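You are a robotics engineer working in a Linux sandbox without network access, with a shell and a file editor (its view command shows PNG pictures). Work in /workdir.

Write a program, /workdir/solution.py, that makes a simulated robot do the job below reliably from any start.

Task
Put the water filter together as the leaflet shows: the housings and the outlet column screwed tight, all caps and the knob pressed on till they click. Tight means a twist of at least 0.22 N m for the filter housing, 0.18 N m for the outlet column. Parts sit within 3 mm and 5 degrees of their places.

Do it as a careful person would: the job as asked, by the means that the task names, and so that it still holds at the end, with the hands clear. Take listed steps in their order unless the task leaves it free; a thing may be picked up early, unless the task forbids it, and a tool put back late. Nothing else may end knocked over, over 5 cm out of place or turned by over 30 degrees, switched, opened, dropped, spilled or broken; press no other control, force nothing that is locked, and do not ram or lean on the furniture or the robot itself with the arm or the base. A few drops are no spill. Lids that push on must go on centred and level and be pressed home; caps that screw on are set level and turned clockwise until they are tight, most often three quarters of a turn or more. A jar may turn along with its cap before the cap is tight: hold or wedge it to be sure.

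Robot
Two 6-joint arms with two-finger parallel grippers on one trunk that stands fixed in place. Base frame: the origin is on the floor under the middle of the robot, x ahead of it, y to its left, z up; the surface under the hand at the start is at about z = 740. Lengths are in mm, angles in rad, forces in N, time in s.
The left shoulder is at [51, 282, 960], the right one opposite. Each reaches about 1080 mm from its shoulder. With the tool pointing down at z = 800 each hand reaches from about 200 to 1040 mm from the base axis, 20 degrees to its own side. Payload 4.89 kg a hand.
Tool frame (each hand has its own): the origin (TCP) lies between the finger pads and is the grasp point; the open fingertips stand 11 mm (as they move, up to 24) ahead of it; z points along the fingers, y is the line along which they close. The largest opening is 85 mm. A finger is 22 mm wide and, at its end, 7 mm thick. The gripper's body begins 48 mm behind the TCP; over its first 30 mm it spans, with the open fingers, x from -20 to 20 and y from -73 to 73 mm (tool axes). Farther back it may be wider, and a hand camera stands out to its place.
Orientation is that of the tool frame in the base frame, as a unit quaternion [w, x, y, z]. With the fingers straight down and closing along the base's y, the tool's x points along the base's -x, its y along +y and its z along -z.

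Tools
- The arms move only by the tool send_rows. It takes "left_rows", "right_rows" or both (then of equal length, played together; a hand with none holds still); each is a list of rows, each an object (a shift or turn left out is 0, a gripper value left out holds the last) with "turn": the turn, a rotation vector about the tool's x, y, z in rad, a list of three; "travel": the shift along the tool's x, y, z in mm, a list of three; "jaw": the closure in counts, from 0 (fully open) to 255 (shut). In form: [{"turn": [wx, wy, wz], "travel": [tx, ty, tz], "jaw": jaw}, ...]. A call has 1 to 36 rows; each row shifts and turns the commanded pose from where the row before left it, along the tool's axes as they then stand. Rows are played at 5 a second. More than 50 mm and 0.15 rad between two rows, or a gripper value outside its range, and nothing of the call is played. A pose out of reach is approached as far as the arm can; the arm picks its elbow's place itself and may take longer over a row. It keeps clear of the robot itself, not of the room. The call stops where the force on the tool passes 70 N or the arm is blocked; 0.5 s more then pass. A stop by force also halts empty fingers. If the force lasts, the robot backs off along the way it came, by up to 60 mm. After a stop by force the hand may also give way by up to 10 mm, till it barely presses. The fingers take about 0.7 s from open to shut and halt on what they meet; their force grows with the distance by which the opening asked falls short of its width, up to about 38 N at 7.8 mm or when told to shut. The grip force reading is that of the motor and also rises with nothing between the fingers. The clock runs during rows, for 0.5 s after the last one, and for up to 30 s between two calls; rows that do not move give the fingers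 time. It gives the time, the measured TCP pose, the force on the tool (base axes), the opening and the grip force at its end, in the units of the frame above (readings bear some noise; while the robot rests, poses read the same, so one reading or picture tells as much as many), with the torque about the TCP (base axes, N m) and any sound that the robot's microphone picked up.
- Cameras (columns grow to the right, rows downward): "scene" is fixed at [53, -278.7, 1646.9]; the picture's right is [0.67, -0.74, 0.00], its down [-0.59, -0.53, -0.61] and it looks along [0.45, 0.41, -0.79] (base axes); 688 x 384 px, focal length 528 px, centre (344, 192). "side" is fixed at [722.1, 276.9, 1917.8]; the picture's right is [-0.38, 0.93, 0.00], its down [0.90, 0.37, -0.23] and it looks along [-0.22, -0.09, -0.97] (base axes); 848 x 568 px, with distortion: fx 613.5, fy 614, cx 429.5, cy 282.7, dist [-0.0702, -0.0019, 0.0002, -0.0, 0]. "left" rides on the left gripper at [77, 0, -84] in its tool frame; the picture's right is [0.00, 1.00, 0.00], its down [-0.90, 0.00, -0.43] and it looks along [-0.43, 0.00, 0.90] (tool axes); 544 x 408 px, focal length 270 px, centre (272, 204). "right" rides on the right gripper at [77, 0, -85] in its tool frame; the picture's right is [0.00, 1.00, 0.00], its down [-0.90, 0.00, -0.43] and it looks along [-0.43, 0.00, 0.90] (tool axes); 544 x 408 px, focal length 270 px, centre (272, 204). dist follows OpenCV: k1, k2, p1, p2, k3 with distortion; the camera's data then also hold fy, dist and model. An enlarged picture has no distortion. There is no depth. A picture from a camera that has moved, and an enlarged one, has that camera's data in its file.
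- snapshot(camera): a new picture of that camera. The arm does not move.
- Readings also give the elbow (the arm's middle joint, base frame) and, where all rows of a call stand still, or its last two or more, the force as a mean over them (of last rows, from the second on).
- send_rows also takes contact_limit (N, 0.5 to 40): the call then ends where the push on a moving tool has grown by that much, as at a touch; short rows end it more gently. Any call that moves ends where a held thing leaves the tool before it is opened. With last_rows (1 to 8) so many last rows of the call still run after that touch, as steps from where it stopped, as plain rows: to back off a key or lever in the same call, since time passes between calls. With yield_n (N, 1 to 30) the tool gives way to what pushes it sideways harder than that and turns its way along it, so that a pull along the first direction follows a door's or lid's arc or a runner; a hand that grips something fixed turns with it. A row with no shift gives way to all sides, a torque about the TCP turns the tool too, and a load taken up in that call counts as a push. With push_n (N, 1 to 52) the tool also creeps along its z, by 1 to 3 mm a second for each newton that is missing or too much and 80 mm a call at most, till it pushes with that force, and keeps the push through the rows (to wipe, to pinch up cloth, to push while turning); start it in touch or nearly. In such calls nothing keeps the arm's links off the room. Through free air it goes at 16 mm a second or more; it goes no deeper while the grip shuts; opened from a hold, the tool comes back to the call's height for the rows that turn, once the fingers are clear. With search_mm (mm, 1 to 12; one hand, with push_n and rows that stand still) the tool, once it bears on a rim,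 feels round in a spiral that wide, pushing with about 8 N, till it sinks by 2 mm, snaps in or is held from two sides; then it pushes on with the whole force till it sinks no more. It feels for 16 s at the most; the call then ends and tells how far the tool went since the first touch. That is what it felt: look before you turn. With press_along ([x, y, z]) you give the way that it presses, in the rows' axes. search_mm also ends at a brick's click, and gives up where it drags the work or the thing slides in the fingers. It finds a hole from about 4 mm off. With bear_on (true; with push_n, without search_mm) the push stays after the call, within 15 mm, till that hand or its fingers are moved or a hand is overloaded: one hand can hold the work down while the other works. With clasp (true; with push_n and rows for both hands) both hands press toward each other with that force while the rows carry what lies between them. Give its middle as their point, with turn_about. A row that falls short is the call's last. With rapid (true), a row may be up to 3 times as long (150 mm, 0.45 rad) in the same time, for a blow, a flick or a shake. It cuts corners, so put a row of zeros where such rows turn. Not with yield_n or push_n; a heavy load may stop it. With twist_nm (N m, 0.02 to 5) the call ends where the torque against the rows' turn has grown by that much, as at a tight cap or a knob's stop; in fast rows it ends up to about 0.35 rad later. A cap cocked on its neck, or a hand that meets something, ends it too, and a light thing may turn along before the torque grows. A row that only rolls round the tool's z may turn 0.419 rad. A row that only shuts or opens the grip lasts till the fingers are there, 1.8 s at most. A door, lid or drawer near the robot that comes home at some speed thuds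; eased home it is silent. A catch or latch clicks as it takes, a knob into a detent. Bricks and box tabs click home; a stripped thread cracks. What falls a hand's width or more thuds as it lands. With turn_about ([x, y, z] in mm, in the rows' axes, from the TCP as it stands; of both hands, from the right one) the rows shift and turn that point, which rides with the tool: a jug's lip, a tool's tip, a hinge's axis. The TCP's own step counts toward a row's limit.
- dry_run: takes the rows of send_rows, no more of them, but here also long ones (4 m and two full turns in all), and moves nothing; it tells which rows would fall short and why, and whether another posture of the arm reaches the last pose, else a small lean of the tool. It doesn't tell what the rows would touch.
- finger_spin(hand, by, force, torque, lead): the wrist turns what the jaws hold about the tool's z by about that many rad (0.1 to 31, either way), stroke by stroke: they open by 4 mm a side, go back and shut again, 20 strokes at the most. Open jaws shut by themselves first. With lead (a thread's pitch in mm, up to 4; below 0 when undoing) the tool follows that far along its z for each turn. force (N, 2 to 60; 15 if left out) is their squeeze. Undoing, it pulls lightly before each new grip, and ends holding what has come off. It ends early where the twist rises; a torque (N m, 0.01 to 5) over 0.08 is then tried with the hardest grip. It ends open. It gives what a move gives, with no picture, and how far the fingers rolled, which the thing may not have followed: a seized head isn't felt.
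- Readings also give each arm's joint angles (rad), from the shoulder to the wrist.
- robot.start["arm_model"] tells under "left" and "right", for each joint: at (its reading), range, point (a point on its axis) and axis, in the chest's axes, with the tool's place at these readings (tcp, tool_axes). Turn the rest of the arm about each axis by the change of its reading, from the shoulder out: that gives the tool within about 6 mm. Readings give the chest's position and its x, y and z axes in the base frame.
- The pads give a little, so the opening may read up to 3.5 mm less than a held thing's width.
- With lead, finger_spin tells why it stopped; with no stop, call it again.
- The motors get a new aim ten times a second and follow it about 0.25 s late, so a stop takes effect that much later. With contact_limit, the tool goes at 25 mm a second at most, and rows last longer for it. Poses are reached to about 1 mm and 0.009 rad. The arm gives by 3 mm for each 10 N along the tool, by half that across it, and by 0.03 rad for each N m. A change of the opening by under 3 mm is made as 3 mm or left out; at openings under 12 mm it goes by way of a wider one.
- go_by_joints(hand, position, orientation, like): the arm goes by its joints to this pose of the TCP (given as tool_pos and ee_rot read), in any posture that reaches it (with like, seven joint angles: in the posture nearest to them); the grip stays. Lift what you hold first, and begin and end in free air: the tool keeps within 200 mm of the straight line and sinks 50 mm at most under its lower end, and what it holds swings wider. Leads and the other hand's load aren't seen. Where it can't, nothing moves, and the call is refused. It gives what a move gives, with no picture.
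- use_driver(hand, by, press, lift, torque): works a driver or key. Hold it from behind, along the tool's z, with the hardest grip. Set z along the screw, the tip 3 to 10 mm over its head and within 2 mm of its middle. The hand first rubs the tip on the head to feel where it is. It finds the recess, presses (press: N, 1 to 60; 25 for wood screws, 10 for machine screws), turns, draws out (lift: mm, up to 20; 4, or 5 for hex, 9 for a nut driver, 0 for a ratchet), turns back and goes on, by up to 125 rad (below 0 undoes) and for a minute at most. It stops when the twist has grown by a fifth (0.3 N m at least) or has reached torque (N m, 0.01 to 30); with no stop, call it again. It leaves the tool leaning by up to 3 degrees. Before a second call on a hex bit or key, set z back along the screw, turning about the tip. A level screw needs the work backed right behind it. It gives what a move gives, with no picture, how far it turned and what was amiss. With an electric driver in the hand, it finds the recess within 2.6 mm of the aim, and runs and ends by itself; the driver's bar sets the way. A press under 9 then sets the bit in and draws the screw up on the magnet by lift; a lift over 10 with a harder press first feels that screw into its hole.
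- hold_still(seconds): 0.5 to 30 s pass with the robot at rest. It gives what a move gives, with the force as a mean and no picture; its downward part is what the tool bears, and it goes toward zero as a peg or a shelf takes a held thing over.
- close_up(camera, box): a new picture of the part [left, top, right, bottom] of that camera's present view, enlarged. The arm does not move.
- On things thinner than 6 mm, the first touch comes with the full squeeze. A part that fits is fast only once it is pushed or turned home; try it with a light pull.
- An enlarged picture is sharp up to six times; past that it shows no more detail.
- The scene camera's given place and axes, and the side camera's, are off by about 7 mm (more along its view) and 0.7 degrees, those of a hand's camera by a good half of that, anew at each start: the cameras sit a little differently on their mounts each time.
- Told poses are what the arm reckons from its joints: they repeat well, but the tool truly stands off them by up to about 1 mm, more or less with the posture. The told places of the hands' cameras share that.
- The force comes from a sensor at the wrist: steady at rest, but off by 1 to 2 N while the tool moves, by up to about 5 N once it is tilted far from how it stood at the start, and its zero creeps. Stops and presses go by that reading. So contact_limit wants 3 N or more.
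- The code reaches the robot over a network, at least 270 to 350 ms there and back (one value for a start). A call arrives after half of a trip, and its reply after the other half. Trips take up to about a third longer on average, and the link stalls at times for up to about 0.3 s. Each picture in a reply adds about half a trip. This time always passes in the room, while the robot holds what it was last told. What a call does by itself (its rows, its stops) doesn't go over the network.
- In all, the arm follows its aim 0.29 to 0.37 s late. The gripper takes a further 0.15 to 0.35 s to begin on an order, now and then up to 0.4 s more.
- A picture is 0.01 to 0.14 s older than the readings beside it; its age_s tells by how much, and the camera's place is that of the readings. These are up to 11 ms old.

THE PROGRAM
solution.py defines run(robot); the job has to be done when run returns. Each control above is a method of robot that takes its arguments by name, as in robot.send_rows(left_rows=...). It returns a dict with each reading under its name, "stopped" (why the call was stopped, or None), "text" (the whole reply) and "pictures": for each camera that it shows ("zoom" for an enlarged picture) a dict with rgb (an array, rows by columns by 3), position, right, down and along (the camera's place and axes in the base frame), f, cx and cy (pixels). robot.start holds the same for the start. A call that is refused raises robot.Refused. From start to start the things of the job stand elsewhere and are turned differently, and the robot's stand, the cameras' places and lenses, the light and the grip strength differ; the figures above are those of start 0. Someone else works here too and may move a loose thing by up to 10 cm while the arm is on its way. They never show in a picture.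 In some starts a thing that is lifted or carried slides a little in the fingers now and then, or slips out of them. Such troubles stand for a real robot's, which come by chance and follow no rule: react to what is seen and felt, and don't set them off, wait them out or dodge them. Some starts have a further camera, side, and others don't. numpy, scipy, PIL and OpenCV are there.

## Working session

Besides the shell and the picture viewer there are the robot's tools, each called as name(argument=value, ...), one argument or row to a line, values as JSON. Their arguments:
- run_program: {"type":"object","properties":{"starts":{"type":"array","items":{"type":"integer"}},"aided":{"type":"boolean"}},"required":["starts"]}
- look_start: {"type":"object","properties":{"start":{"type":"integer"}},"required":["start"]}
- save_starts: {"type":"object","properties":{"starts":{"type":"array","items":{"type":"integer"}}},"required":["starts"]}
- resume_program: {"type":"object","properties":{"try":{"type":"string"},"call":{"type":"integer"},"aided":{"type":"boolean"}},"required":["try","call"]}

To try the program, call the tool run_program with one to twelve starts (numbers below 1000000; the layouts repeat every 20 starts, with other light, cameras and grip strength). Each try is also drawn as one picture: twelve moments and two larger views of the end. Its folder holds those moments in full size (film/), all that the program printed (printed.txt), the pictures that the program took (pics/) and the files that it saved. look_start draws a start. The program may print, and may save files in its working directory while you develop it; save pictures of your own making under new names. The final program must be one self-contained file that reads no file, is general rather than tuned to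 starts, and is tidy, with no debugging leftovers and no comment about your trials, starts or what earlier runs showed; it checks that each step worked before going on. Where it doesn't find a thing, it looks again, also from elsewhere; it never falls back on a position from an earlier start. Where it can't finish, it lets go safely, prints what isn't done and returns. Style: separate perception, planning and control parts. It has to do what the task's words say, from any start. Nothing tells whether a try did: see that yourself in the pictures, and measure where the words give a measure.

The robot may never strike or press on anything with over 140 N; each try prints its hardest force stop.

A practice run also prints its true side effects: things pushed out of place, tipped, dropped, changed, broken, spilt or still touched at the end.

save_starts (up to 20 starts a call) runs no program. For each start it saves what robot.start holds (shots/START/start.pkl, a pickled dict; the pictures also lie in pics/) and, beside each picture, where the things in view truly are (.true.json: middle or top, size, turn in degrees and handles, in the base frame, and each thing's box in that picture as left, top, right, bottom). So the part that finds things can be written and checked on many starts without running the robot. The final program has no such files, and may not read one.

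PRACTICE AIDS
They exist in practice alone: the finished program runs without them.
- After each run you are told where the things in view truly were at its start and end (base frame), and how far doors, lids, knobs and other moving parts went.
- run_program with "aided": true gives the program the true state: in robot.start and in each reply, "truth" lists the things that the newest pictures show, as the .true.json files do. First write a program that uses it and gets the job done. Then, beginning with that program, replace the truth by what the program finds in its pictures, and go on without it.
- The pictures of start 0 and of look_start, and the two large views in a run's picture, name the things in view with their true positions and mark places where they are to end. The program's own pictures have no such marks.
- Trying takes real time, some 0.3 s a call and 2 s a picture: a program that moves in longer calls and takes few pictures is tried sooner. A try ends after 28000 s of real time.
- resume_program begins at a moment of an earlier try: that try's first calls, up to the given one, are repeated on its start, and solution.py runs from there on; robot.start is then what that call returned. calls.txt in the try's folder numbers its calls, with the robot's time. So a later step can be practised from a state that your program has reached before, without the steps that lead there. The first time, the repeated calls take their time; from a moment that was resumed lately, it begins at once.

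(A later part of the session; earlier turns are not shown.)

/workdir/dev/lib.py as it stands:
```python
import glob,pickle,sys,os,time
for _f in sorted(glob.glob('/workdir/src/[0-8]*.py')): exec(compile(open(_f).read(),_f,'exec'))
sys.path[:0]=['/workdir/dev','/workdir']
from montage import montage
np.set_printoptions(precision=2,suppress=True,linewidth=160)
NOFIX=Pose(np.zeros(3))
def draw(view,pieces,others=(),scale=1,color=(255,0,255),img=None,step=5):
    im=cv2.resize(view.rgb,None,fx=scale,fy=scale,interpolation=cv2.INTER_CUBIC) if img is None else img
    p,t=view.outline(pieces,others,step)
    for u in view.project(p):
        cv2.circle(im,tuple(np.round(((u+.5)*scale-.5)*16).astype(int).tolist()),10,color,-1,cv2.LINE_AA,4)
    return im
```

```bash
cd /workdir; cat src/30_arm.py src/32_plan.py src/40_control.py src/90_run.py
```

```text
# ======================================================================================
# Planning: the arm's postures, grasps and paths
# ======================================================================================

def angle_about(a, b, axis):
    return np.arctan2(dot(np.cross(a, b), axis), dot(a, b) - dot(a, axis) * dot(b, axis))


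class Kinematics:
    """Closed-form joint angles and link places of one arm, in the posture that it starts in."""

    def __init__(self, model, chest):
        used = [i for i, (low, high) in enumerate(model["range"]) if high > low]
        self.at = np.array(model["at"])[used]
        self.range = np.array(model["range"])[used]
        self.points = chest.to_world(np.array(model["point"])[used])
        self.axes = unit(np.array(model["axis"])[used] @ chest.R.T)
        self.tool = Pose(chest.to_world(model["tcp"]), chest.R @ np.array(model["tool_axes"]).T)
        root, shoulder, elbow, wrist, second, last = self.points
        normal = self.axes[1]
        centre = last + self.axes[5] * ((second - last) @ self.axes[5])
        self.setback = (self.tool.p - centre) @ self.tool.axis
        self.sideways = [(p - root) @ normal for p in (shoulder, elbow, wrist, centre)]
        self.wrist_length = (wrist - centre) @ self.axes[4]
        self.limbs = [v - normal * (v @ normal) for v in (elbow - shoulder, wrist - elbow)]
        self.flip = np.sign(np.cross(normal, self.axes[5]) @ self.axes[4])
        self.spin_sign = np.sign(self.axes[5] @ self.tool.axis)

    def solve(self, positions, rotations):
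        """Joint angles (n, 6), whether each pose is in easy reach, and the links as spheres."""
        root, normal0 = self.points[0], self.axes[1]
        tool_x, tool_z = rotations[:, :, 0], rotations[:, :, 2]
        centre = positions - self.setback * tool_z
        offset = centre - root
        away = np.hypot(offset[:, 0], offset[:, 1])
        bearing = np.arctan2(offset[:, 1], offset[:, 0]) - np.arcsin(np.clip(self.sideways[3] / away, -1, 1))
        ahead = np.stack([np.cos(bearing), np.sin(bearing), 0 * bearing], 1)
        normal = np.cross(UP, ahead)
        last_axis = self.spin_sign * tool_z
        crossed = np.cross(normal, last_axis)
        wrist_axis = self.flip * unit(crossed + 1e-9)
        wrist = centre + self.wrist_length * wrist_axis + (self.sideways[2] - self.sideways[3]) * normal
        upper, fore = (np.linalg.norm(limb) for limb in self.limbs)
        out, rise = dot(wrist - root, ahead), (wrist - root)[:, 2]
        span = np.hypot(out, rise)
        slope = np.arctan2(rise, out) + np.arccos(np.clip((upper**2 + span**2 - fore**2) / (2 * upper * span), -1, 1))
        upper_limb = upper * (np.cos(slope)[:, None] * ahead + np.sin(slope)[:, None] * UP)
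        fore_limb = out[:, None] * ahead + rise[:, None] * UP - upper_limb
        pitches = [angle_about(UP, new, normal) - angle_about(UP, old, normal0) for new, old in
                   ((upper_limb, self.limbs[0]), (fore_limb, self.limbs[1]), (wrist_axis, self.axes[4]))]
        changes = np.stack([
            angle_about(normal0, normal, self.axes[0]), pitches[0], pitches[1] - pitches[0],
            (pitches[2] - pitches[1]) * np.sign(self.axes[3] @ normal0),
            angle_about(normal, last_axis, wrist_axis) - angle_about(normal0, self.axes[5], self.axes[4]),
            angle_about(wrist_axis, tool_x, last_axis) - angle_about(self.axes[4], self.tool.R[:, 0], self.axes[5])], 1)
        middle = self.range.mean(1)
        joints = middle + wrap(self.at + changes - middle)
        easy = ((joints > self.range[:, 0] + 0.08) & (joints < self.range[:, 1] - 0.08)).all(1)
        easy &= (span < 0.985 * (upper + fore)) & (away > 190) & (np.linalg.norm(crossed, axis=1) > 0.4)
        elbow = root + upper_limb + self.sideways[1] * normal
        inward = np.sign(self.sideways[3]) * normal
        capsules = ((positions - 150 * tool_z, centre - 25 * tool_z, 42),
                    (centre, centre + 1.25 * self.wrist_length * wrist_axis, 42),
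                    (centre + self.wrist_length * wrist_axis, wrist - 32 * inward, 44),
                    (wrist, elbow, 44),
                    (elbow - 30 * inward, elbow + 160 * inward, 62),
                    (root + self.sideways[0] * normal, elbow + (self.sideways[0] - self.sideways[1]) * normal, 60))
        shares = np.linspace(0, 1, 7)[None, :, None]
        spheres = np.concatenate([a[:, None] + shares * (b - a)[:, None] for a, b, _ in capsules], 1)
        return joints, easy, spheres, np.repeat([r for _, _, r in capsules], 7)


GRIP_DEPTH = 14.0
RAISE = 48.0
MOST_TILT = 1.0
YAWS = np.arange(24) * math.pi / 12
SMALL_PITCHES = (0.0, 0.2, -0.2, 0.35, -0.35)


class NoWay(Exception):
    """The planner finds no way to do what is asked."""


def tool_rotation(yaw, pitch=0.0):
    return turn(UP * yaw) @ turn((0.0, pitch, 0.0)) @ DOWN


@functools.cache
def hand_skin(opening):
    return skin(hand_model(opening))


def loaded_skin(kind, hold):
    return np.r_[hand_skin(round(kind.width)), skin(placed(kind.model, hold))]


def hold_for(kind, pitch, spin, floors):
    """The pose of a part in the frame of a tool that leans by pitch from the part's downward axis.

    floors are (lean, gap): with the part leaning so, the fingertips stay that far over its lowest point.
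    """
    slant = abs(math.sin(pitch))
    crossing = (1 - slant) * (kind.tips + GRIP_DEPTH) + slant * max(kind.tips, kind.height / 2)
    depth = min(GRIP_DEPTH, (crossing - kind.tips) / math.cos(pitch)) if abs(pitch) < 0.5 else GRIP_DEPTH
    if abs(pitch) > 2.0:
        crossing = kind.height - crossing
    for lean, gap in floors:
        tilt = min(abs(wrap(pitch + lean)), abs(wrap(pitch - lean)), MOST_TILT)
        over_floor = np.interp(lean, (0, math.pi / 2, math.pi), (crossing, kind.radius, kind.height - crossing))
        depth = min(depth, (over_floor - gap - 11 * math.sin(tilt)) / math.cos(tilt))
    rotation = tool_rotation(spin, pitch)
    tcp = UP * crossing + rotation[:, 2] * (depth - tip_reach(kind.width)) + rotation[:, 1] * kind.aside
    return Pose(tcp, rotation).inverse()


def tools_for(kind, pose, hold):
    """The tool poses, fingers closing about level and not tilted too far, that hold a part so at that pose."""
    if kind is SPOUT:
        rotations = [pose.R]
    elif abs(pose.axis[2]) > 0.985:
        rotations = [turn(UP * yaw) @ turn((0.0, math.pi * (pose.axis[2] < 0), 0.0)) for yaw in YAWS]
    else:
        rotations = [turn(UP * (yaw_of(pose.axis) + flip)) @ turn((0.0, sign * pose.lean, 0.0)) @ turn(UP * roll)
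                     for flip, sign in ((0, 1), (math.pi, -1)) for roll in (0.0, 0.15, -0.15, 0.28, -0.28)]
    tools = [Pose(pose.p, rotation) @ hold.inverse() for rotation in rotations]
    return [tool for tool in tools if -tool.axis[2] >= math.cos(MOST_TILT)]


def sweep(start, end, extra_turn=0.0, step=45.0, bulge=np.zeros(3)):
    """Poses after start up to end, a row apart; extra_turn about the vertical takes the long way round."""
    swing = wrap(yaw_of(end.R[:, 1]) - yaw_of(start.R[:, 1])) + extra_turn
    rest = turn_of(start.R.T @ turn(-UP * swing) @ end.R)
    length = np.linalg.norm(end.p - start.p) + math.pi * np.linalg.norm(bulge)
    count = math.ceil(max(length / step, (abs(swing) + np.linalg.norm(rest)) / 0.14, 1e-3))
    return [Pose(start.p + share * (end.p - start.p) + math.sin(math.pi * share) * bulge,
                 turn(UP * share * swing) @ start.R @ turn(share * rest)) for share in np.arange(1, count + 1) / count]


def approach_rise(part):
    """How far over its grasp the open hand waits, so that the fingertips clear the part's top."""
    return max(RAISE, abs(part.pose.axis[2]) * (part.kind.height - part.kind.tips) + 20)


def descent(start, end):
    """Poses straight down to end, closer together at the heights where things stand."""
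    between = Pose(at_height(end.p, np.clip(TABLE_Z + TALLEST_THING + 50, end.p[2], start.p[2])), end.R)
    return sweep(start, between) + sweep(between, end, step=16.0)


def hover_rise(step, hold, stack_top):
    """How far over its seat a held part waits, so that the camera sees past it to the guide."""
    camera_height = (hold.inverse() @ CAMERA).p[2]
    needed = step.kind.radius + min(step.guide.radius, 8.0) + 2
    sight = 30.0 if step.kind is SEAL else min(camera_height * needed / (CAMERA.p[0] - needed), 85.0)
    return max(step.entry + sight, stack_top + 22) - step.seat


@dataclass
class Transfer:
    """Taking a part with one hand to its seat or, if staged, to a free spot from where it gets there."""
    hand: str
    part: Part
    hold: Pose
    pick: Pose
    opening: float
    place: Pose
    cost: float
    staged: bool = False


class Planner:
    def __init__(self, scene, kinematics):
        self.scene, self.kinematics = scene, kinematics

    def clearance(self, hand, poses, body, without=None):
        """For each tool pose the room round the body's points and the arm (below 0 out of reach), and the joints."""
        positions, rotations = np.array([pose.p for pose in poses]), np.array([pose.R for pose in poses])
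        joints, easy, spheres, radii = self.kinematics[hand].solve(positions, rotations)
        room = np.full(len(poses), -50.0)
        if easy.any():
            points = positions[easy, None] + np.einsum("nij,mj->nmi", rotations[easy], body)
            things, ground = self.scene.things(without), self.scene.ground()
            over_ground, room_solids = distance_to(ground, points, 25.0).min(1), things + ground
            room[easy] = np.min([distance_to(things + self.scene.ROBOT_STAND, points, 25.0).min(1),
                                 np.where(over_ground > 0.2, distance_to(ground, points + UP * 6, 25.0).min(1), -1),
                                 (distance_to(room_solids, spheres[easy], 100.0) - radii).min(1) - 6], axis=0)
        return room, joints

    def costs(self, hand, tools, rises, opening, without=None):
        """How awkward it is to come straight down to each tool pose; infinite where it cannot be done."""
        poses = [tool.shifted(UP * rise) for tool in tools for rise in rises]
        room, joints = self.clearance(hand, poses, hand_skin(round(opening)), without)
        room, roll = room.reshape(len(tools), -1).min(1), joints[::len(rises), 5]
        slant = np.abs([tool.R[2, 1] for tool in tools])
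        return np.where(room >= 2.0, 0.2 * (10 - np.minimum(room, 10)) + 0.12 * roll ** 2 + 4 * slant, np.inf)

    def best_pick(self, hand, part, hold):
        """Cost, tool pose and opening of the best way to take a part with this hold."""
        tools, best = tools_for(part.kind, part.pose, hold), (np.inf, None, None)
        for spare, penalty in ((14.0 if part.kind.aside else 20.0, 0.0), (9.0, 0.7)):
            if tools and best[0] > penalty + 0.5:
                opening = part.kind.width + spare
                costs = penalty + self.costs(hand, tools, (0, 15, 30, approach_rise(part)), opening, part)
                best = min(best, (costs.min(), tools[costs.argmin()], opening), key=lambda option: option[0])
        return best

    def stack_top(self, step):
        return max(piece.at.p[2] + piece.span[1] for piece in self.scene.assembly(step.x))

    def best_mount(self, hand, step, hold, without):
        """Cost and tool pose of the best way to bring a part with this hold to its seat."""
        seat = seat_pose(self.scene.base, step, step.seat)
        tools, top = tools_for(step.kind, seat, hold), hover_rise(step, hold, self.stack_top(step))
        lowest = step.rest + 3 - step.seat if step.kind.is_ring else 0.0
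        rises = np.linspace(lowest, top, 2 + int((top - lowest) / 25))
        costs = self.costs(hand, tools, rises, step.kind.width + 11, without)
        guide = seat_pose(self.scene.base, step, step.entry).p
        others = [piece for piece in self.scene.things(without) if flat_distance(piece.at.p, guide) > 1]
        for i in np.flatnonzero(np.isfinite(costs)):
            sight = np.linspace(guide, (tools[i] @ CAMERA).p + UP * top, 30)
            costs[i] += 0.25 * (10 - np.clip(distance_to(others, sight).min(), -10, 10))
        return costs.min(), tools[costs.argmin()]

    @staticmethod
    def holds(part, pitches, put_lean=None):
        on_rail = part.kind.is_ring and abs(part.level - part.kind.rest) < 2
        floors = [(part.pose.lean, -5.0 if on_rail else 1.0)] + ([] if put_lean is None else [(put_lean, -1.0)])
        spins = [side + swing for side in (0, math.pi) for swing in (0, -0.45, 0.45)] if part.kind is SPOUT else [0.0]
        return [(pitch, hold_for(part.kind, pitch, spin, floors)) for pitch in pitches for spin in spins]

    def direct(self, step, part, hand_costs, without):
        """The best transfer that takes an upright part straight to its seat, or None."""
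        best = None
        pitches = (0.0,) if step.fixing == "screw" else SMALL_PITCHES
        for hand, (pitch, hold) in itertools.product(HANDS, self.holds(part, pitches) if part.pose.lean < 0.17 else ()):
            cost = hand_costs[hand] + 6 * abs(pitch)
            if best is None or cost + 0.5 < best.cost:
                pick_cost, pick, opening = self.best_pick(hand, part, hold)
                mount_cost, place = self.best_mount(hand, step, hold, without) if pick else (np.inf, None)
                if cost + pick_cost + mount_cost < (best.cost if best else np.inf):
                    best = Transfer(hand, part, hold, pick, opening, place, cost + pick_cost + mount_cost)
        return best

    def free_spots(self, kind, near, without):
        """Bare places on the table, the roomy ones close to the given points first."""
        spots = GRID[::14, ::14][within(self.scene.table, 55 + kind.radius)[::14, ::14]]
        solids = self.scene.things(without) + self.scene.ground()[1:]
        room = np.min([distance_to(solids, spots + UP * height, 120.0) for height in (8, 60)], axis=0) - kind.radius
        detour = sum(np.linalg.norm((spots - point)[:, :2], axis=1) for point in near)
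        detour += 5 * np.maximum(70 - room, 0) + 2 * np.maximum(spots[:, 1] - self.scene.left_wall + 260, 0)
        return [spots[i] for i in np.argsort(detour) if room[i] > 22]

    def best_put(self, hand, kind, pose, hold, without):
        """Cost and tool pose of the best way to put a held part down at that pose."""
        tools = tools_for(kind, pose, hold)
        costs = self.costs(hand, tools, (3, 25, RAISE + 20), kind.width + 16, without) if tools else [np.inf]
        return min(costs), tools[np.argmin(costs)] if tools else None

    def staged(self, step, part, hand_costs, lean):
        """The best transfer that puts a part down elsewhere, upright (lean 0) or on its side, or None."""
        kind, change = part.kind, abs(part.pose.lean - lean)
        offsets = SMALL_PITCHES + (0.6, -0.6) if change < 0.4 else (0.0, 0.17, -0.17)
        pitches = [(offset, sign * ((part.pose.lean + lean) / 2 + offset)) for offset in offsets for sign in (1, -1)]
        picks = [(hand_costs[hand] + 3 * abs(offset) + pick[0], hand, hold, *pick[1:])
                 for hand in HANDS for offset, pitch in pitches[::1 if part.pose.lean + lean > 0.4 else 2]
                 for _, hold in self.holds(part, (pitch,), lean) if (pick := self.best_pick(hand, part, hold))[1]]
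        picks = sorted(picks, key=lambda pick: pick[0])[:5]
        goal = seat_pose(self.scene.base, step, 0.0).p
        spots = [spot for spot in self.free_spots(kind, (part.middle, goal), part)
                 if change > 0.4 or flat_distance(spot, part.middle) > 60]
        yaws = (0.0, math.pi, math.pi / 2, -math.pi / 2) if lean or kind is SPOUT else (0.0,)
        for spot, yaw in itertools.product(spots[:6] + spots[6:90:4], yaws):
            there = Part(kind, resting(kind, spot, lean, yaw))
            if lean and distance_to(self.scene.things(part) + self.scene.ground()[1:], skin(there.pieces)).min() < 20:
                continue
            for cost, hand, hold, pick, opening in picks:
                put_cost, place = self.best_put(hand, kind, there.pose, hold, part)
                if put_cost < 2.5:
                    with self.scene.supposing(part, there), contextlib.suppress(NoWay):
                        if lean or self.direct(step, there, hand_costs, there):
                            ends = (pose.shifted(UP * RAISE) for pose in (pick, place))
                            self.route(hand, *ends, loaded_skin(kind, hold), there)
                            return Transfer(hand, part, hold, pick, opening, place, cost + put_cost, True)
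                    break
        return None

    def transfer(self, step, parts, busy_hand):
        """The next transfer that brings one of the parts to its seat, or nearer to it."""
        hand_costs = {hand: 0.0 if hand == busy_hand else 0.4 for hand in HANDS}
        options = [option for part in parts if (option := self.direct(step, part, hand_costs, part))]
        if options:
            return min(options, key=lambda option: option.cost)
        goal = seat_pose(self.scene.base, step, 0.0).p
        for lean, part in itertools.product((0.0, math.pi / 2), sorted(parts, key=lambda p: flat_distance(p.middle, goal))):
            possible = part.pose.lean < 2.2 if lean == 0 else part.pose.lean > 0.4
            if possible and (option := self.staged(step, part, hand_costs, lean)):
                return option
        raise NoWay(f"no grasp reaches the {step.kind.name}")

    def setting_down(self, hand, kind, hold, near):
        """A tool pose that stands a held part, or else lays it, on a free spot."""
        for lean, spot in itertools.product((0.0, math.pi / 2), self.free_spots(kind, (near,), None)[:40]):
            cost, place = self.best_put(hand, kind, resting(kind, spot, lean), hold, None)
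            if np.isfinite(cost):
                return place
        raise NoWay(f"no free spot for the {kind.name}")

    def touch(self, hand, step, tool):
        """A pose close to the present one at which the fingertips' lowest edge lies on the seated part."""
        top = seat_pose(self.scene.base, step, step.seat + step.kind.height).p
        for pitch in SMALL_PITCHES:
            edge = np.array([-11.0 * np.sign(pitch), 0.0, tip_reach(step.spread)])
            tools = [Pose(top - rotation @ edge, rotation) for rotation in (tool_rotation(yaw, pitch) for yaw in YAWS)]
            costs = self.costs(hand, tools, (15, 30, RAISE), step.spread + 8)
            costs += 0.2 * np.array([np.linalg.norm(turn_of(option.R @ tool.R.T)) for option in tools])
            if np.isfinite(costs.min()):
                return tools[costs.argmin()]
        raise NoWay(f"no room to press on the {step.kind.name}")

    def viewpoint(self, hand, point):
        """A tool pose from which the camera has a wide view of the table round the point, or None."""
        for back, z in ((0, 1030), (0, 1080), (70, 1030), (70, 1080), (150, 1030), (220, 1030)):
            position = (max(point[0] - back, 290), min(point[1], self.scene.left_wall - 210), z)
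            pose = Pose(np.array(position, float), tool_rotation(0.0, 0.12 if back < 100 else 0.0))
            if self.clearance(hand, [pose], hand_skin(85))[0][0] > 15:
                return pose
        return None

    def route(self, hand, start, goal, body, without=None):
        """The legs of a clear path: up as little as will do, across, and down."""
        middle, lowest, best = (start.p + goal.p) / 2, min(start.p[2], goal.p[2]), (-1.0, None)
        inward = min(self.scene.left_wall - 330 - middle[1], 0.0)
        bulges = np.array([(0, 0, 0), (430 - middle[0], inward, 0), (600 - middle[0], inward, 0)])
        for height, bulge in itertools.product(np.arange(lowest, max(lowest + 1, 1170), 25.0), bulges):
            above = [Pose(at_height(pose.p, max(height, pose.p[2])), pose.R) for pose in (start, goal)]
            for extra_turn in (0.0, 2 * math.pi, -2 * math.pi):
                across = sweep(*above, extra_turn, bulge=bulge)
                legs = [sweep(start, above[0]), across, descent(above[1], goal)]
                poses = [start] + [pose for leg in legs for pose in leg]
                joints, easy, _, _ = self.kinematics[hand].solve(np.array([pose.p for pose in poses]),
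                                                                 np.array([pose.R for pose in poses]))
                if easy[2:].all() and np.abs(np.diff(joints, axis=0)).max() < 1.0:
                    dense = [pose for a, b in zip([above[0]] + across, across) for pose in sweep(a, b, step=20.0)]
                    room = self.clearance(hand, dense, body, without)[0].min()
                    down = self.clearance(hand, sweep(above[1], goal, step=20.0), body, without)[0].min()
                    if down >= 1.0 and room > best[0] + 2:
                        best = room, legs
                    break
            if best[0] >= 18.0:
                break
        if best[1] is None:
            raise NoWay("no clear path")
        return best[1]


# ======================================================================================
# Control: one arm
# ======================================================================================

MOST_ROWS = 36
STILL = {"travel": [0.0, 0.0, 0.0]}


class Setback(Exception):
    """Something went otherwise than planned; the step can be tried again."""


class Arm:
    """Moves one hand. aim is the pose last commanded, pose the one measured; load is (kind, hold)."""

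    def __init__(self, robot, hand):
        self.robot, self.hand = robot, hand
        self.correction, self.load, self.heard = Pose(np.zeros(3)), None, ""
        self.note(robot.start)
        self.aim, self.asked_opening = self.pose, self.opening

    def note(self, reply):
        w, x, y, z = reply[f"{self.hand}_ee_rot"]
        self.pose = Pose(np.array(reply[f"{self.hand}_tool_pos"], float), Rotation.from_quat([x, y, z, w]).as_matrix())
        self.opening, self.grip = reply[f"{self.hand}_opening"], reply[f"{self.hand}_grasp_force"]
        self.stopped = reply["stopped"]
        self.heard += str(reply.get("heard") or "")

    def jaw(self, opening):
        self.asked_opening = opening
        return round(255 * (1 - min(opening, FULL_OPENING) / FULL_OPENING))

    def play(self, rows, **options):
        for first in range(0, len(rows), MOST_ROWS):
            self.note(self.robot.send_rows(**{f"{self.hand}_rows": rows[first:first + MOST_ROWS]}, **options))
            if self.stopped:
                break

    def follow(self, legs, opening=None, **options):
        """Goes along lists of poses, pausing between them; tells whether it got to the end."""
        rows = []
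        for leg in legs:
            if np.linalg.norm(leg[-1].p - self.aim.p) < 0.02 and np.allclose(leg[-1].R, self.aim.R, atol=2e-4):
                continue
            rows += [STILL] * bool(rows)
            for pose in leg:
                change, self.aim = self.aim.inverse() @ pose, pose
                rows.append({"travel": change.p.tolist(), "turn": turn_of(change.R).tolist()})
        if opening is not None and opening != self.asked_opening:
            rows = [dict((rows or [STILL])[0], jaw=self.jaw(opening))] + rows[1:]
        if not rows:
            return True
        self.play(rows, **options)
        error = self.aim.inverse() @ self.pose
        apart, twisted = np.linalg.norm(error.p), np.linalg.norm(turn_of(error.R))
        if self.stopped or apart > 2.5 or twisted > 0.03:
            self.aim = self.pose
        return not self.stopped and apart < 22 and twisted < 0.1

    def move(self, goal, pace=30.0):
        if not self.follow([sweep(self.aim, goal, step=pace)]):
            raise Setback(f"the {self.hand} arm was held up: {self.stopped or 'it fell short'}")

    def rise(self, by, pace=20.0):
        self.move(self.aim.shifted(UP * by), pace)

    def lower(self, by, limit=7.0, pace=3.0):
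        """Goes down gently until something is touched; tells whether that happened."""
        return not self.follow([sweep(self.aim, self.aim.shifted(-UP * by), step=pace)], contact_limit=limit)

    def settle(self, goal, within, point=np.zeros(3)):
        """Corrects the aim until a point of the tool's frame stands over where it does at the goal."""
        for _ in range(5):
            error, twist = goal.to_world(point) - self.pose.to_world(point), turn_of(goal.R @ self.pose.R.T)
            if math.hypot(*error[:2]) < within and abs(error[2]) < 1.5 and np.linalg.norm(twist) < 0.015:
                break
            gain = 0.7 if np.linalg.norm(error) < 1.5 else 1.0
            rotation = turn(0.8 * twist * (np.linalg.norm(twist) >= 0.012)) @ self.aim.R
            self.move(Pose(self.aim.to_world(point) + gain * error - rotation @ point, rotation))

    def push(self, force, seconds, **options):
        """Pushes straight down with that force."""
        self.play([STILL] * round(5 * seconds), push_n=force, press_along=(-self.aim.R[2]).tolist(), **options)
        self.aim = self.pose

    def set_opening(self, opening):
        self.play([{"jaw": self.jaw(opening)}])

    def spin(self, by, lead, torque):
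        """Screws in what the fingers are round; tells whether the twist rose to the torque."""
        self.note(self.robot.finger_spin(hand=self.hand, by=by, force=25, torque=torque, lead=lead))
        self.aim, self.asked_opening = self.pose, self.opening
        return "twist" in (self.stopped or "")

    def look(self, point=None, size=None):
        """A view from the hand's camera: the whole of it, or enlarged to size mm round a point."""
        if point is None:
            picture = self.robot.snapshot(camera=self.hand)["pictures"][self.hand]
        else:
            q = (self.pose @ CAMERA @ self.correction).to_local(point)
            half = PICTURE_SIZE / 2 * np.clip(LENS_F * size / q[2] / PICTURE_SIZE[1], 0.17, 1.0)
            middle = np.clip(PICTURE_SIZE / 2 + LENS_F * q[:2] / q[2], half, PICTURE_SIZE - half)
            box = np.r_[middle - half, middle + half].tolist()
            picture = self.robot.close_up(camera=self.hand, box=box)["pictures"]["zoom"]
        in_view = placed(hand_model(self.opening + 1)[:7], self.pose)
        if point is None and self.load:
            in_view += self.carried.pieces
        return View(picture, self.hand, self.correction, in_view)

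    @property
    def carried(self):
        kind, hold = self.load
        return Part(kind, self.pose @ hold)


def run(robot):
    job, steps = Job(robot), leaflet_steps()
    try:
        job.survey()
        while steps:
            job.do(steps[0])
            steps.pop(0)
        print("The filter is put together.")
    except (Setback, NoWay, robot.Refused) as trouble:
        print(f"Stopped: {trouble}. Not fitted: {', '.join(step.kind.name for step in steps)}.")
    job.withdraw()
```

```bash
cd /workdir; cat src/24_survey.py; cat dev/log.py; cat dev/load.py dev/resume.py; ls dev runs
```

```text
# --------------------------------------------------------------------------------------
# Perception: what stands where on the table
# --------------------------------------------------------------------------------------

CELL = 2.5
GRID_X, GRID_Y = np.arange(120.0, 1080.0, CELL), np.arange(-620.0, 950.0, CELL)
GRID = np.stack([*np.meshgrid(GRID_X, GRID_Y, indexing="ij"), np.full((len(GRID_X), len(GRID_Y)), TABLE_Z)], -1)
LEAFLET_LEAN, LEAFLET_LENGTH = 0.52, 330.0
TALLEST_THING = 160.0


def stencil(size, yaw, inside):
    """A kernel over the grid that averages the cells for which inside(along, across) holds."""
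    line = CELL * np.arange(-math.ceil(size / CELL), math.ceil(size / CELL) + 1)
    x, y = np.meshgrid(line, line, indexing="ij")
    kernel = inside(x * math.cos(yaw) + y * math.sin(yaw), y * math.cos(yaw) - x * math.sin(yaw))
    return kernel.astype(np.float32) / max(kernel.sum(), 1)


def annulus(inner, outer):
    return stencil(outer, 0, lambda a, b: (np.hypot(a, b) >= inner) & (np.hypot(a, b) <= outer))


def bar(yaw, start, end, half_width, hollow=0.0):
    size = math.hypot(max(abs(start), abs(end)), half_width)
    return stencil(size, yaw, lambda a, b: (a >= start) & (a <= end) & (abs(b) <= half_width) & (abs(b) >= hollow))


def border(yaw, half_length, half_width, gap, breadth):
    def inside(a, b):
        out = np.maximum(np.abs(a) - half_length, np.abs(b) - half_width)
        return (out >= gap) & (out <= gap + breadth)
    return stencil(math.hypot(half_length, half_width) + 1.5 * max(gap + breadth, 0), yaw, inside)


def contrast(plane, inside, outside):
    """For each cell the plane's mean under one kernel less that under another."""
    size = max(len(inside), len(outside))
    inside, outside = (np.pad(kernel, (size - len(kernel)) // 2) for kernel in (inside, outside))
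    return cv2.filter2D(plane, -1, inside - outside, borderType=cv2.BORDER_CONSTANT)


def best_over(yaws, score):
    scores = np.stack([score(yaw) for yaw in yaws])
    return scores.max(0), np.asarray(yaws)[scores.argmax(0)]


def peaks(score, spacing, least, count):
    """Grid indices of the highest maxima that lie apart from each other."""
    score, found = score.astype(np.float32), []
    while len(found) < count and score.max() > least:
        row, column = np.unravel_index(score.argmax(), score.shape)
        found.append((row, column))
        cv2.circle(score, (int(column), int(row)), round(spacing / CELL), -1.0, -1)
    return found


def front_edge(cells, depth):
    """The frame of the straight near edge of a region of the grid, and the points on that edge."""
    columns = np.flatnonzero(cells.any(0))
    points = GRID[cells[:, columns].argmax(0), columns]
    points = points[np.abs(points[:, 0] - np.percentile(points[:, 0], 35)) < depth]
    slope, offset = least_squares(lambda c: points[:, 0] - c[0] * points[:, 1] - c[1],
                                  (0.0, np.median(points[:, 0])), loss="cauchy", f_scale=2.0).x
    frame = upright((offset, 0.0), 0.0, -math.atan(slope))
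    return frame, frame.to_local(points)


def within(table, inset):
    return (np.abs(table.at.to_local(GRID)[..., :2]) < table.half[:2] - inset).all(-1)


class Relief:
    """Whatever stands on the table up to the given heights over the grid, as a solid."""
    STEP = 2 * CELL

    def __init__(self, heights):
        self.heights = heights
        coarse = ndimage.maximum_filter(heights, 2)[::2, ::2]
        levels = np.arange(self.STEP / 2, TALLEST_THING + 70, self.STEP)
        self.field = np.float32(ndimage.distance_transform_edt(coarse[..., None] < levels, self.STEP) - self.STEP / 2)
        self.at = Pose(GRID[0, 0] + UP * self.STEP / 2)
        self.sphere = np.zeros(3), 1e5

    def distance(self, q):
        above = np.maximum(q[:, 2] - self.STEP * (self.field.shape[2] - 1), 0)
        return above + ndimage.map_coordinates(self.field, q.T / self.STEP, order=1, mode="nearest")


class Survey:
    """Wide views of the table, laid over each other on level planes."""

    def __init__(self, views, tone):
        self.views = views
        self.masks = [colour_masks(view, tone[view.hand]) for view in views]
        self.clear = [unhidden(view, view.hand_pieces) for view in views]

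    def ignore(self, pieces):
        """Leaves out of what follows the pixels that these known things cover."""
        self.clear = [clear & unhidden(view, pieces) for view, clear in zip(self.views, self.clear)]

    def layers(self, colour, height):
        """Each view's mask on the plane at that height, and where the view sees that plane."""
        layers = []
        for view, masks, clear in zip(self.views, self.masks, self.clear):
            lens = np.array([[view.f, 0, view.centre[0]], [0, view.f, view.centre[1]], [0, 0, 1]])
            to_pixels = lens @ np.c_[CELL * view.pose.R.T[:, [1, 0]], view.pose.to_local(GRID[0, 0] + UP * height)]
            layers.append([cv2.warpPerspective(image, to_pixels, GRID.shape[1::-1],
                                               flags=cv2.INTER_LINEAR | cv2.WARP_INVERSE_MAP)
                           for image in np.float32([masks[colour], clear])])
        values, seen = np.moveaxis(layers, 1, 0)
        return values * (seen > 0.9), seen > 0.9

    def plane(self, colour, *heights):
        sums = np.sum([[layer.sum(0) for layer in self.layers(colour, height)] for height in heights], 0)
        return (sums[0] / (sums[1] + 0.15 * len(heights))).astype(np.float32)

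    def empty(self, height):
        """The cells at that height through which a view sees bare table, and the cells seen at all."""
        values, seen = self.layers("table", height)
        return cv2.GaussianBlur(values.max(0), (0, 0), 0.8) > 0.6, seen.any(0)

    def table_top(self):
        """A block for the table as far as it has been seen."""
        labels, count = ndimage.label(ndimage.binary_opening(self.empty(0.0)[0], np.ones((5, 5))))
        sizes = np.bincount(labels.ravel())[1:]
        cells = np.isin(labels, 1 + np.flatnonzero(sizes >= 0.05 * sizes.max()))
        frame, _ = front_edge(cells, 40.0)
        (_, right, _), (far, left, _) = np.percentile(frame.to_local(GRID[cells]), (0, 99.99), axis=0)
        return placed([block((0, far), (right, left), (-60, 0))], frame)[0]

    def leaflets(self, table):
        """The leaning sheets at the back of the table."""
        bare, seen = self.empty(0.0)
        back = within(table, 0) & (table.at.to_local(GRID)[..., 0] > table.half[0] - 300)
        covered = back & seen & ~ndimage.binary_opening(bare, np.ones((3, 3)))
        labels, count = ndimage.label(ndimage.binary_opening(covered, np.ones((20, 60))))
        sheets = []
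        for label in range(1, count + 1):
            frame, edge = front_edge(labels == label, 20.0)
            sheet = block((-CELL, 170), (edge[:, 1].min() - CELL, edge[:, 1].max() + CELL), (0, LEAFLET_LENGTH))
            sheets += placed([sheet], Pose(frame.p, frame.R @ turn((0, LEAFLET_LEAN, 0))))
        return sheets

    def heights(self, table, known=()):
        """How high things can reach on each cell, leaving out the known solids."""
        bare, seen = self.empty(0.0)
        covered = seen & ~bare & within(table, 8) & (distance_to(known, GRID + UP * 10) > 9)
        covered = ndimage.binary_opening(covered, np.ones((4, 4)))
        heights = np.zeros(covered.shape, np.float32)
        for height in np.arange(10.0, TALLEST_THING + 1, 10.0):
            heights[covered] = height
            covered &= ~self.empty(height)[0]
        tall = ndimage.maximum_filter(heights * (heights > 45), 7)
        return np.maximum(heights, tall)

    def nearest_views(self, point, count):
        def worth(i):
            uv = self.views[i].project(point)
            seen = self.views[i].contains(uv, 15) and self.clear[i][int(uv[1]), int(uv[0])]
            return np.linalg.norm(self.views[i].pose.p - point) + (0 if seen else 1e4)
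        order = sorted(range(len(self.views)), key=worth)
        return [self.views[i] for i in order[:count] if worth(i) < 1e4]

    def base(self, allowed, model):
        """The fit of the base, told from other white things by the model of what stands on it."""
        white = self.plane("white", DECK)
        score, yaws = best_over(np.arange(0, math.pi, math.pi / 48), lambda yaw: contrast(
            white, border(yaw, 180, 50, -22, 18), border(yaw, 180, 50, 6, 16)))
        fits = [fit_solid(views, model, [upright(GRID[i], 0, yaws[i] + flip)], (10, 10, 0, 0, 0, 0.05), 10)
                for i in peaks(score * allowed, 60, 0.2, 2) for flip in (0, math.pi)
                if (views := self.nearest_views(GRID[i] + UP * DECK, 3))]
        return max(fits, key=lambda fit: fit.support, default=None)

    def standing_score(self, kind, level):
        if kind is SPOUT:
            hub, arm = self.plane("chrome", level + 20), self.plane("chrome", level + 27)
            score, yaws = best_over(np.arange(0, 2 * math.pi, math.pi / 36), lambda yaw: contrast(
                arm, bar(yaw, 30, 85, 4), bar(yaw, 30, 85, 14)))
            return contrast(hub, annulus(7, 15), annulus(21, 30)) + score, yaws
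        scores = []
        for patch in kind.patches:
            count = math.ceil((patch.high - patch.low) / 25)
            plane = self.plane(patch.colour, *(level + np.linspace(patch.low, patch.high, 2 * count + 1)[1::2]))
            inside = annulus(patch.bore, max(patch.radius - 1, patch.bore + 3))
            scores.append(contrast(plane, inside, annulus(patch.radius + 4, patch.radius + 12) * patch.stands_out))
            if kind is SEAL:
                scores = [2 * np.minimum(scores[0], contrast(plane, inside, annulus(14, 21)))]
        return jointly(scores), np.zeros(GRID.shape[:2])

    def lying_score(self, kind, level):
        planes = [self.plane(patch.colour, level + kind.radius) for patch in kind.patches]

        def score(yaw):
            scores = []
            for plane, patch in zip(planes, kind.patches):
                start, end = patch.low - kind.height / 2, patch.high - kind.height / 2
                around = bar(yaw, start - 8, end + 8, patch.radius + 10) * patch.stands_out
                scores.append(contrast(plane, bar(yaw, start, end, patch.radius), around))
            return 2 * jointly(scores)
        return best_over(np.arange(0, math.pi * len(planes), math.pi / 18), score)

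    def room_round(self, radius):
        """For each cell the share of its surroundings that may be bare table."""
        bare, seen = self.empty(0.0)
        return cv2.filter2D((bare | ~seen).astype(np.float32), -1, annulus(radius + 4, radius + 20))

    def candidates(self, kind, expected, fallen):
        """Places that look like a part of this kind; a fallen one may lie anyhow."""
        levels = {0.0, kind.rest, DECK} if fallen else {kind.rest}
        leans = {math.pi / 2 if kind is HOUSING else 0.0}
        if fallen and not (kind.is_ring or kind is SPOUT):
            leans = {0.0, math.pi / 2}
        for level, lean in itertools.product(levels, leans):
            score, yaws = (self.lying_score if lean else self.standing_score)(kind, level)
            if level == 0 and not lean:
                score = score * np.maximum(ramp(self.room_round(kind.radius), 0.3, 0.6), 0.7 * fallen)
            for i in peaks(score * expected, kind.radius + 14, 0.12, kind.count + 3):
                for slide in (0.0, -9.0, 9.0) if lean and len(kind.patches) > 1 else (0.0,):
                    yield Part(kind, resting(kind, GRID[i] + slide * heading(yaws[i]), lean, yaws[i], level), expected[i])

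    def find(self, kind, expected, known, fallen=False):
        """The parts of this kind that the views show apart from the known solids, the likeliest first.

        expected tells for each cell how well such a part may be there.
        """
        found = []
        for part in self.candidates(kind, expected * (distance_to(known, GRID + UP * (DECK + 5), 5.0) > 3), fallen):
            if views := self.nearest_views(part.middle, 3):
                fit = fit_part(part, views, 6.0, known)
                looks = likeness(Part(kind, fit.pose), self.views, self.masks, self.clear)
                found.append(Part(kind, fit.pose, part.score * looks * math.sqrt(fit.support)))
        chosen = []
        for part in sorted(found, key=lambda part: -part.score):
            if all(flat_distance(part.middle, other.middle) > 1.6 * kind.radius for other in chosen):
                chosen.append(part)
        return chosen

    def kit(self, table, base, leaflets):
        """All parts of the kit that are seen, and the heights of what else covers the table."""
        known, parts = placed([SLAB] + BASE_MODEL, base) + leaflets, []
        expected = within(table, 0) * ramp(np.linalg.norm(GRID - base.p, axis=2), 850, 600)
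        self.ignore(known)
        for kind in KINDS:
            found = self.find(kind, expected, known)[:kind.count]
            pieces = [piece for part in found for piece in part.pieces]
            self.ignore(pieces)
            parts, known = parts + found, known + pieces
        return parts, self.heights(table, known)


def fit_part(part, views, reach, others):
    """Fit a part that rests on something level."""
    turns = part.kind is SPOUT or abs(part.pose.axis[2]) < 0.9
    yaws = (0.0, -0.12, 0.12) if turns and part.kind is not SPOUT else (0.0,)
    model = placed(part.kind.model, Pose(part.pose.p - part.middle, part.pose.R))
    guesses = [Pose(part.middle, turn(UP * yaw)) for yaw in yaws]
    fit = fit_solid(views, model, guesses, (reach, reach, 0.3, 0, 0, 0.15 * turns), reach, others)
    return replace(fit, pose=fit.pose @ Pose(part.pose.p - part.middle, part.pose.R))


# ---------------- development logging (not part of the final program) ----------------
import pickle, time, traceback
np.set_printoptions(precision=2, suppress=True, linewidth=200)
_LOG = open("log.txt", "w"); _N = [0]; _JOB = [None]; _CLOCK = [0.0]; _CALLS = [0]; _T0 = time.time()
def _log(*a):
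    print("c%d t%.0f" % (_CALLS[0], _CLOCK[0]), *a, file=_LOG); _LOG.flush()
def _shot(name, view, pieces, others=()):
    im = view.rgb.copy()
    for u in view.project(view.outline(pieces, others, 8)[0]):
        cv2.circle(im, tuple(np.round(u * 16).astype(int).tolist()), 14, (255, 0, 255), -1, cv2.LINE_AA, 4)
    _N[0] += 1; cv2.imwrite("v%03d_%s.jpg" % (_N[0], name.replace(" ", "_")), im[..., ::-1]); return "v%03d" % _N[0]
def plain(x):
        if isinstance(x, View): return ("View", dict(rgb=x.rgb, position=x.told.p, right=x.told.R[:, 0], down=x.told.R[:, 1], along=x.told.R[:, 2], f=x.f, cx=x.centre[0] + .5, cy=x.centre[1] + .5), x.hand, plain(x.told.inverse() @ x.pose), plain(x.hand_pieces))
        if isinstance(x, Kind): return ("Kind", x.name)
        if isinstance(x, (Pose, Round, Block, Part)): return (type(x).__name__, {k: plain(v) for k, v in x.__dict__.items()})
        if isinstance(x, list): return [plain(y) for y in x]
        if isinstance(x, dict): return ("dict", [(plain(k), plain(v)) for k, v in x.items()])
        return x
def unplain(x):
    if isinstance(x, list): return [unplain(y) for y in x]
    if isinstance(x, tuple) and x and isinstance(x[0], str):
        if x[0] == "Kind": return next(k for k in KINDS if k.name == x[1])
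        if x[0] == "dict": return {unplain(k): unplain(v) for k, v in x[1]}
        if x[0] in ("Pose", "Round", "Block", "Part"): return globals()[x[0]](**{k: unplain(v) for k, v in x[1].items()})
    return x
def _keep(name, *data):
    pickle.dump([plain(d) for d in data], open(name + ".pkl", "wb"))
_ALL = open("all.txt", "w"); _STATE = None
class _Robot:
    def __init__(s, r): s.r = r; s.start = r.start; s.Refused = r.Refused
    def __getattr__(s, name):
        def call(**kw):
            _CALLS[0] += 1; rep = getattr(s.r, name)(**kw); _CLOCK[0] = rep.get("clock", _CLOCK[0])
            ex = {k: str(v)[:160] for k, v in rep.items() if not k.startswith(("left_", "right_", "chest", "stopped in")) and "joints allow" not in k and k not in ("text", "pictures", "clock", "truth", "arm_model", "stops so far") and v is not None}
            if "changed by as much" in ex.get("stopped", ""): ex["stopped"] = "touch"
            h = kw.get("hand") or kw.get("camera") or ("left" if "left_rows" in kw else "right")
            if name not in ("snapshot", "close_up"):
                print("c%d t%.1f real %.0f" % (_CALLS[0], _CLOCK[0], time.time() - _T0), name, h, len(kw.get(h + "_rows", [])), {k: v for k, v in kw.items() if "rows" not in k and k != "press_along"}, "aim", _JOB[0].arms[h].aim.p, "at", rep.get(h + "_tool_pos"), "F", rep.get(h + "_ft_force"), "T", rep.get(h + "_wrist_torque"), "open", rep.get(h + "_opening"), rep.get(h + "_grasp_force"), ex, file=_ALL); _ALL.flush()
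            if name not in ("snapshot", "close_up") and (ex or "push_n" in kw):
                _log("     ", name, {k: v for k, v in kw.items() if "rows" not in k and k != "press_along"}, ex, rep.get(h + "_tool_pos"), "F", rep.get(h + "_ft_force"), "open", rep.get(h + "_opening"))
            return rep
        return call
def _wrap(owner, name, after):
    get = (lambda: owner[name]) if isinstance(owner, dict) else (lambda: getattr(owner, name))
    f = get()
    def g(*a, **k):
        r = f(*a, **k); after(r, *a, **k); return r
    owner.__setitem__(name, g) if isinstance(owner, dict) else setattr(owner, name, g)
_ang = lambda T: "%.0f/%.0f" % (math.degrees(wrap(yaw_of(T.R[:, 1]) - math.pi / 2)), math.degrees(math.asin(T.R[2, 0])))
def _a_part(r, part, views, reach, others):
    if views[0].f > 280 or len(views) == 1 and reach != 6.0:
        n = _shot("part_" + part.kind.name, views[0], placed(part.kind.model, r.pose), others); _keep(n, part, views, reach, list(others))
        _log("   sight", n, r.pose.p, "d", r.pose.p - part.pose.p, "dyaw %.1f" % math.degrees(turn_of(r.pose.R @ part.pose.R.T)[2]), "sup %.2f scale %.3f" % (r.support, r.scale))
def _a_held(r, view, tool, kind, hold):
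    n = _shot("held_" + kind.name, view, placed(kind.model, tool @ r.pose)); _keep(n, view, tool, kind, hold)
    _log("   held ", n, "d", r.pose.p - hold.p, "turn", np.degrees(turn_of(r.pose.R @ hold.R.T)), "sup %.2f scale %.3f" % (r.support, r.scale))
def _a_guide(r, view, base, stack, guide, others):
    n = _shot("guide", view, placed(stack, r[0].pose), others); _keep(n, view, base, stack, guide, others)
    _log("   guide", n, "d", r[0].pose.p - base.p, "alone", r[1].p - r[0].pose.p, "sup %.2f scale %.3f" % (r[0].support, r[0].scale))
_wrap(globals(), "fit_part", _a_part); _wrap(globals(), "fit_held", _a_held); _wrap(globals(), "fit_guide", _a_guide)
_wrap(globals(), "calibrate", lambda r, st, b: _log("calibrated", [len(v) for v in st], r[0].p, np.degrees(turn_of(r[0].R)), r[1].p, "%.2f" % math.degrees(yaw_of(r[1].R[:, 0]))))
_wrap(Planner, "transfer", lambda T, s, step, *a: _log(step.kind.name, step.x, T.hand, "STAGE" if T.staged else "", T.pick.p.round(), _ang(T.pick), T.opening, "->", T.place.p.round(), _ang(T.place), "cost %.1f" % T.cost, "real %.0f" % (time.time() - _T0)))
_wrap(Job, "insert", lambda r, s, arm, step, place: _log("   insert", r, "foot %.1f" % s.foot(arm), "rest", step.rest))
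_wrap(Job, "press", lambda r, s, arm, step, force: _log("   press %.1f" % r, force, arm.heard))
_wrap(Job, "take", lambda r, s, T: _log("   take", r, s.arms[T.hand].opening, s.arms[T.hand].grip))
_wrap(Job, "find_base", lambda r, s: _log("   find_base", s.scene.base.p, "%.2f" % math.degrees(yaw_of(s.scene.base.R[:, 0]))))
_wrap(Job, "overview", lambda r, s: _keep("overview", r))
_wrap(Survey, "find", lambda r, s, kind, expected, known, fallen=False: (_log("   find", kind.name, [(p.middle.round().tolist(), round(p.pose.lean, 1), round(float(p.score), 2)) for p in r[:kind.count + 1 + 2 * fallen]]), fallen and _keep("search%d" % _CALLS[0], s.views, kind, known)))
def _a_survey(r, s):
    sc = s.scene; _keep("scene", sc.table, sc.leaflets, sc.base, sc.relief.heights, sc.loose, {h: (a.correction.p, a.correction.R) for h, a in s.arms.items()}, s.tone)
_wrap(Job, "survey", _a_survey)
_wrap(Job, "__init__", lambda r, s, robot: _JOB.__setitem__(0, s))
_do, _survey = Job.do, Job.survey
def _do_logged(s, step):
    sc, index = s.scene, len(s.scene.fitted)
    if _STATE and [(q.kind, q.x) for q in leaflet_steps()].index((step.kind, step.x)) < index: return
    _keep("state%02d" % index, dict(call=_CALLS[0], table=sc.table, leaflets=sc.leaflets, base=sc.base, heights=sc.relief.heights.astype(np.uint8), rail=sc.rail, loose=sc.loose, fitted=sc.fitted,
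        corr={h: a.correction for h, a in s.arms.items()}, tone=s.tone, busy=s.busy, last=s.last_seen))
    _log("==== STEP", index, step.kind.name, "real %.0f" % (time.time() - _T0), "cpu %.0f" % time.process_time(), "rss %d" % (__import__("resource").getrusage(0).ru_maxrss // 1024))
    _do(s, step)
def _survey_or_state(s):
    if not _STATE: return _survey(s)
    import base64, zlib
    d = unplain(pickle.loads(zlib.decompress(base64.b64decode(_STATE)))[0]); _CALLS[0] = d["call"]
    s.scene = Scene(d["table"], d["leaflets"], d["base"], d["heights"].astype(np.float32)); s.scene.rail, s.scene.loose, s.scene.fitted = d["rail"], d["loose"], d["fitted"]
    s.planner, s.tone, s.busy, s.last_seen = Planner(s.scene, s.kinematics), d["tone"], d["busy"], d["last"]
    for h, a in s.arms.items(): a.correction = d["corr"][h]
Job.do, Job.survey = _do_logged, _survey_or_state
_print = print; _SETBACKS = [4]
def print(*a, **k):
    if "file" not in k:
        _log("PRINT", *a); _SETBACKS[0] -= 1
        if _SETBACKS[0] == -1 and "Trying" in a[0]: raise NoWay("DEV: too many setbacks")
    _print(*a, **k)
_run = run
def run(robot):
    try: _run(_Robot(robot))
    except Exception: _log(traceback.format_exc()); raise
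    _print("calls", _CALLS[0], "clock", _CLOCK[0], "real %.0f" % (time.time() - _T0))
exec(open('/workdir/dev/lib.py').read())
def unplain(x):
    if isinstance(x, list): return [unplain(y) for y in x]
    if isinstance(x, tuple) and x and isinstance(x[0], str):
        if x[0] == "Kind": return next(k for k in KINDS if k.name == x[1])
        if x[0] == "dict": return {unplain(k): unplain(v) for k, v in x[1]}
        if x[0] == "View": return View(x[1], x[2], unplain(x[3]), unplain(x[4]))
        if x[0] in ("Pose", "Round", "Block", "Part"): return globals()[x[0]](**{k: unplain(v) for k, v in x[1].items()})
    return x
def load(run, name): return unplain(pickle.load(open(f"/workdir/runs/{run}/{name}.pkl", "rb")))
def kinematics_of(st):
    s=pickle.load(open(f'/workdir/shots/{st%20}/start.pkl','rb')); chest=Pose(np.array(s['chest position'],float),np.array(s['chest axes'],float).T)
    return {h:Kinematics(s['arm_model'][h],chest) for h in HANDS}
def state_of(run,i):
    d=load(run,'state%02d'%i)[0]; sc=Scene(d["table"], d["leaflets"], d["base"], d["heights"].astype(np.float32)); sc.rail,sc.loose,sc.fitted=d["rail"],d["loose"],d["fitted"]
    return sc,Planner(sc,kinematics_of(int(run.split('start')[1]))),d
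"""dev/resume.py RUN STEP -> builds solution.py that goes on from that step; prints the call number"""
import sys, pickle, base64, zlib, subprocess
raw = open(f"/workdir/runs/{sys.argv[1]}/state{int(sys.argv[2]):02d}.pkl", "rb").read()
open("/workdir/dev/state.py", "w").write("_STATE = %r\n" % base64.b64encode(zlib.compress(raw)).decode())
subprocess.run(["/workdir/build.sh", "dev/log.py", "dev/state.py"] + sys.argv[3:])
print("call", dict(pickle.loads(raw)[0][1])["call"])
dev:
c1.py
cal.pkl
cal0.py
cal1.py
e1.py
e10.py
e11.py
e2.py
e3.py
e4.py
e5.py
e6.py
e7.py
e8.py
e9.py
exp_arm.py
k1.py
lib.py
load.py
log.py
m1.py
m2.py
meas.py
mini.py
montage.py
o1.py
o2.py
p1.py
res.py
resume.py
s1.py
s2.py
stat.py
v0.py
xb.sh

runs:
002_start0
003_start0
004_start0
005_start0
006_start0
006_start1
006_start2
006_start3
006_start4
006_start5
006_start6
006_start7
006_start8
006_start9
007_start0
008_start0
009_start0
010_start0
011_start0
012_start0
013_start0
014_start0
015_start0
016_start0
017_start0
018_start0
019_start0
020_start0
021_start0
022_start0
023_start0
023_start2
023_start3
023_start4
024_start1
024_start10
024_start3
024_start4
024_start5
024_start6
024_start7
024_start8
024_start9
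```

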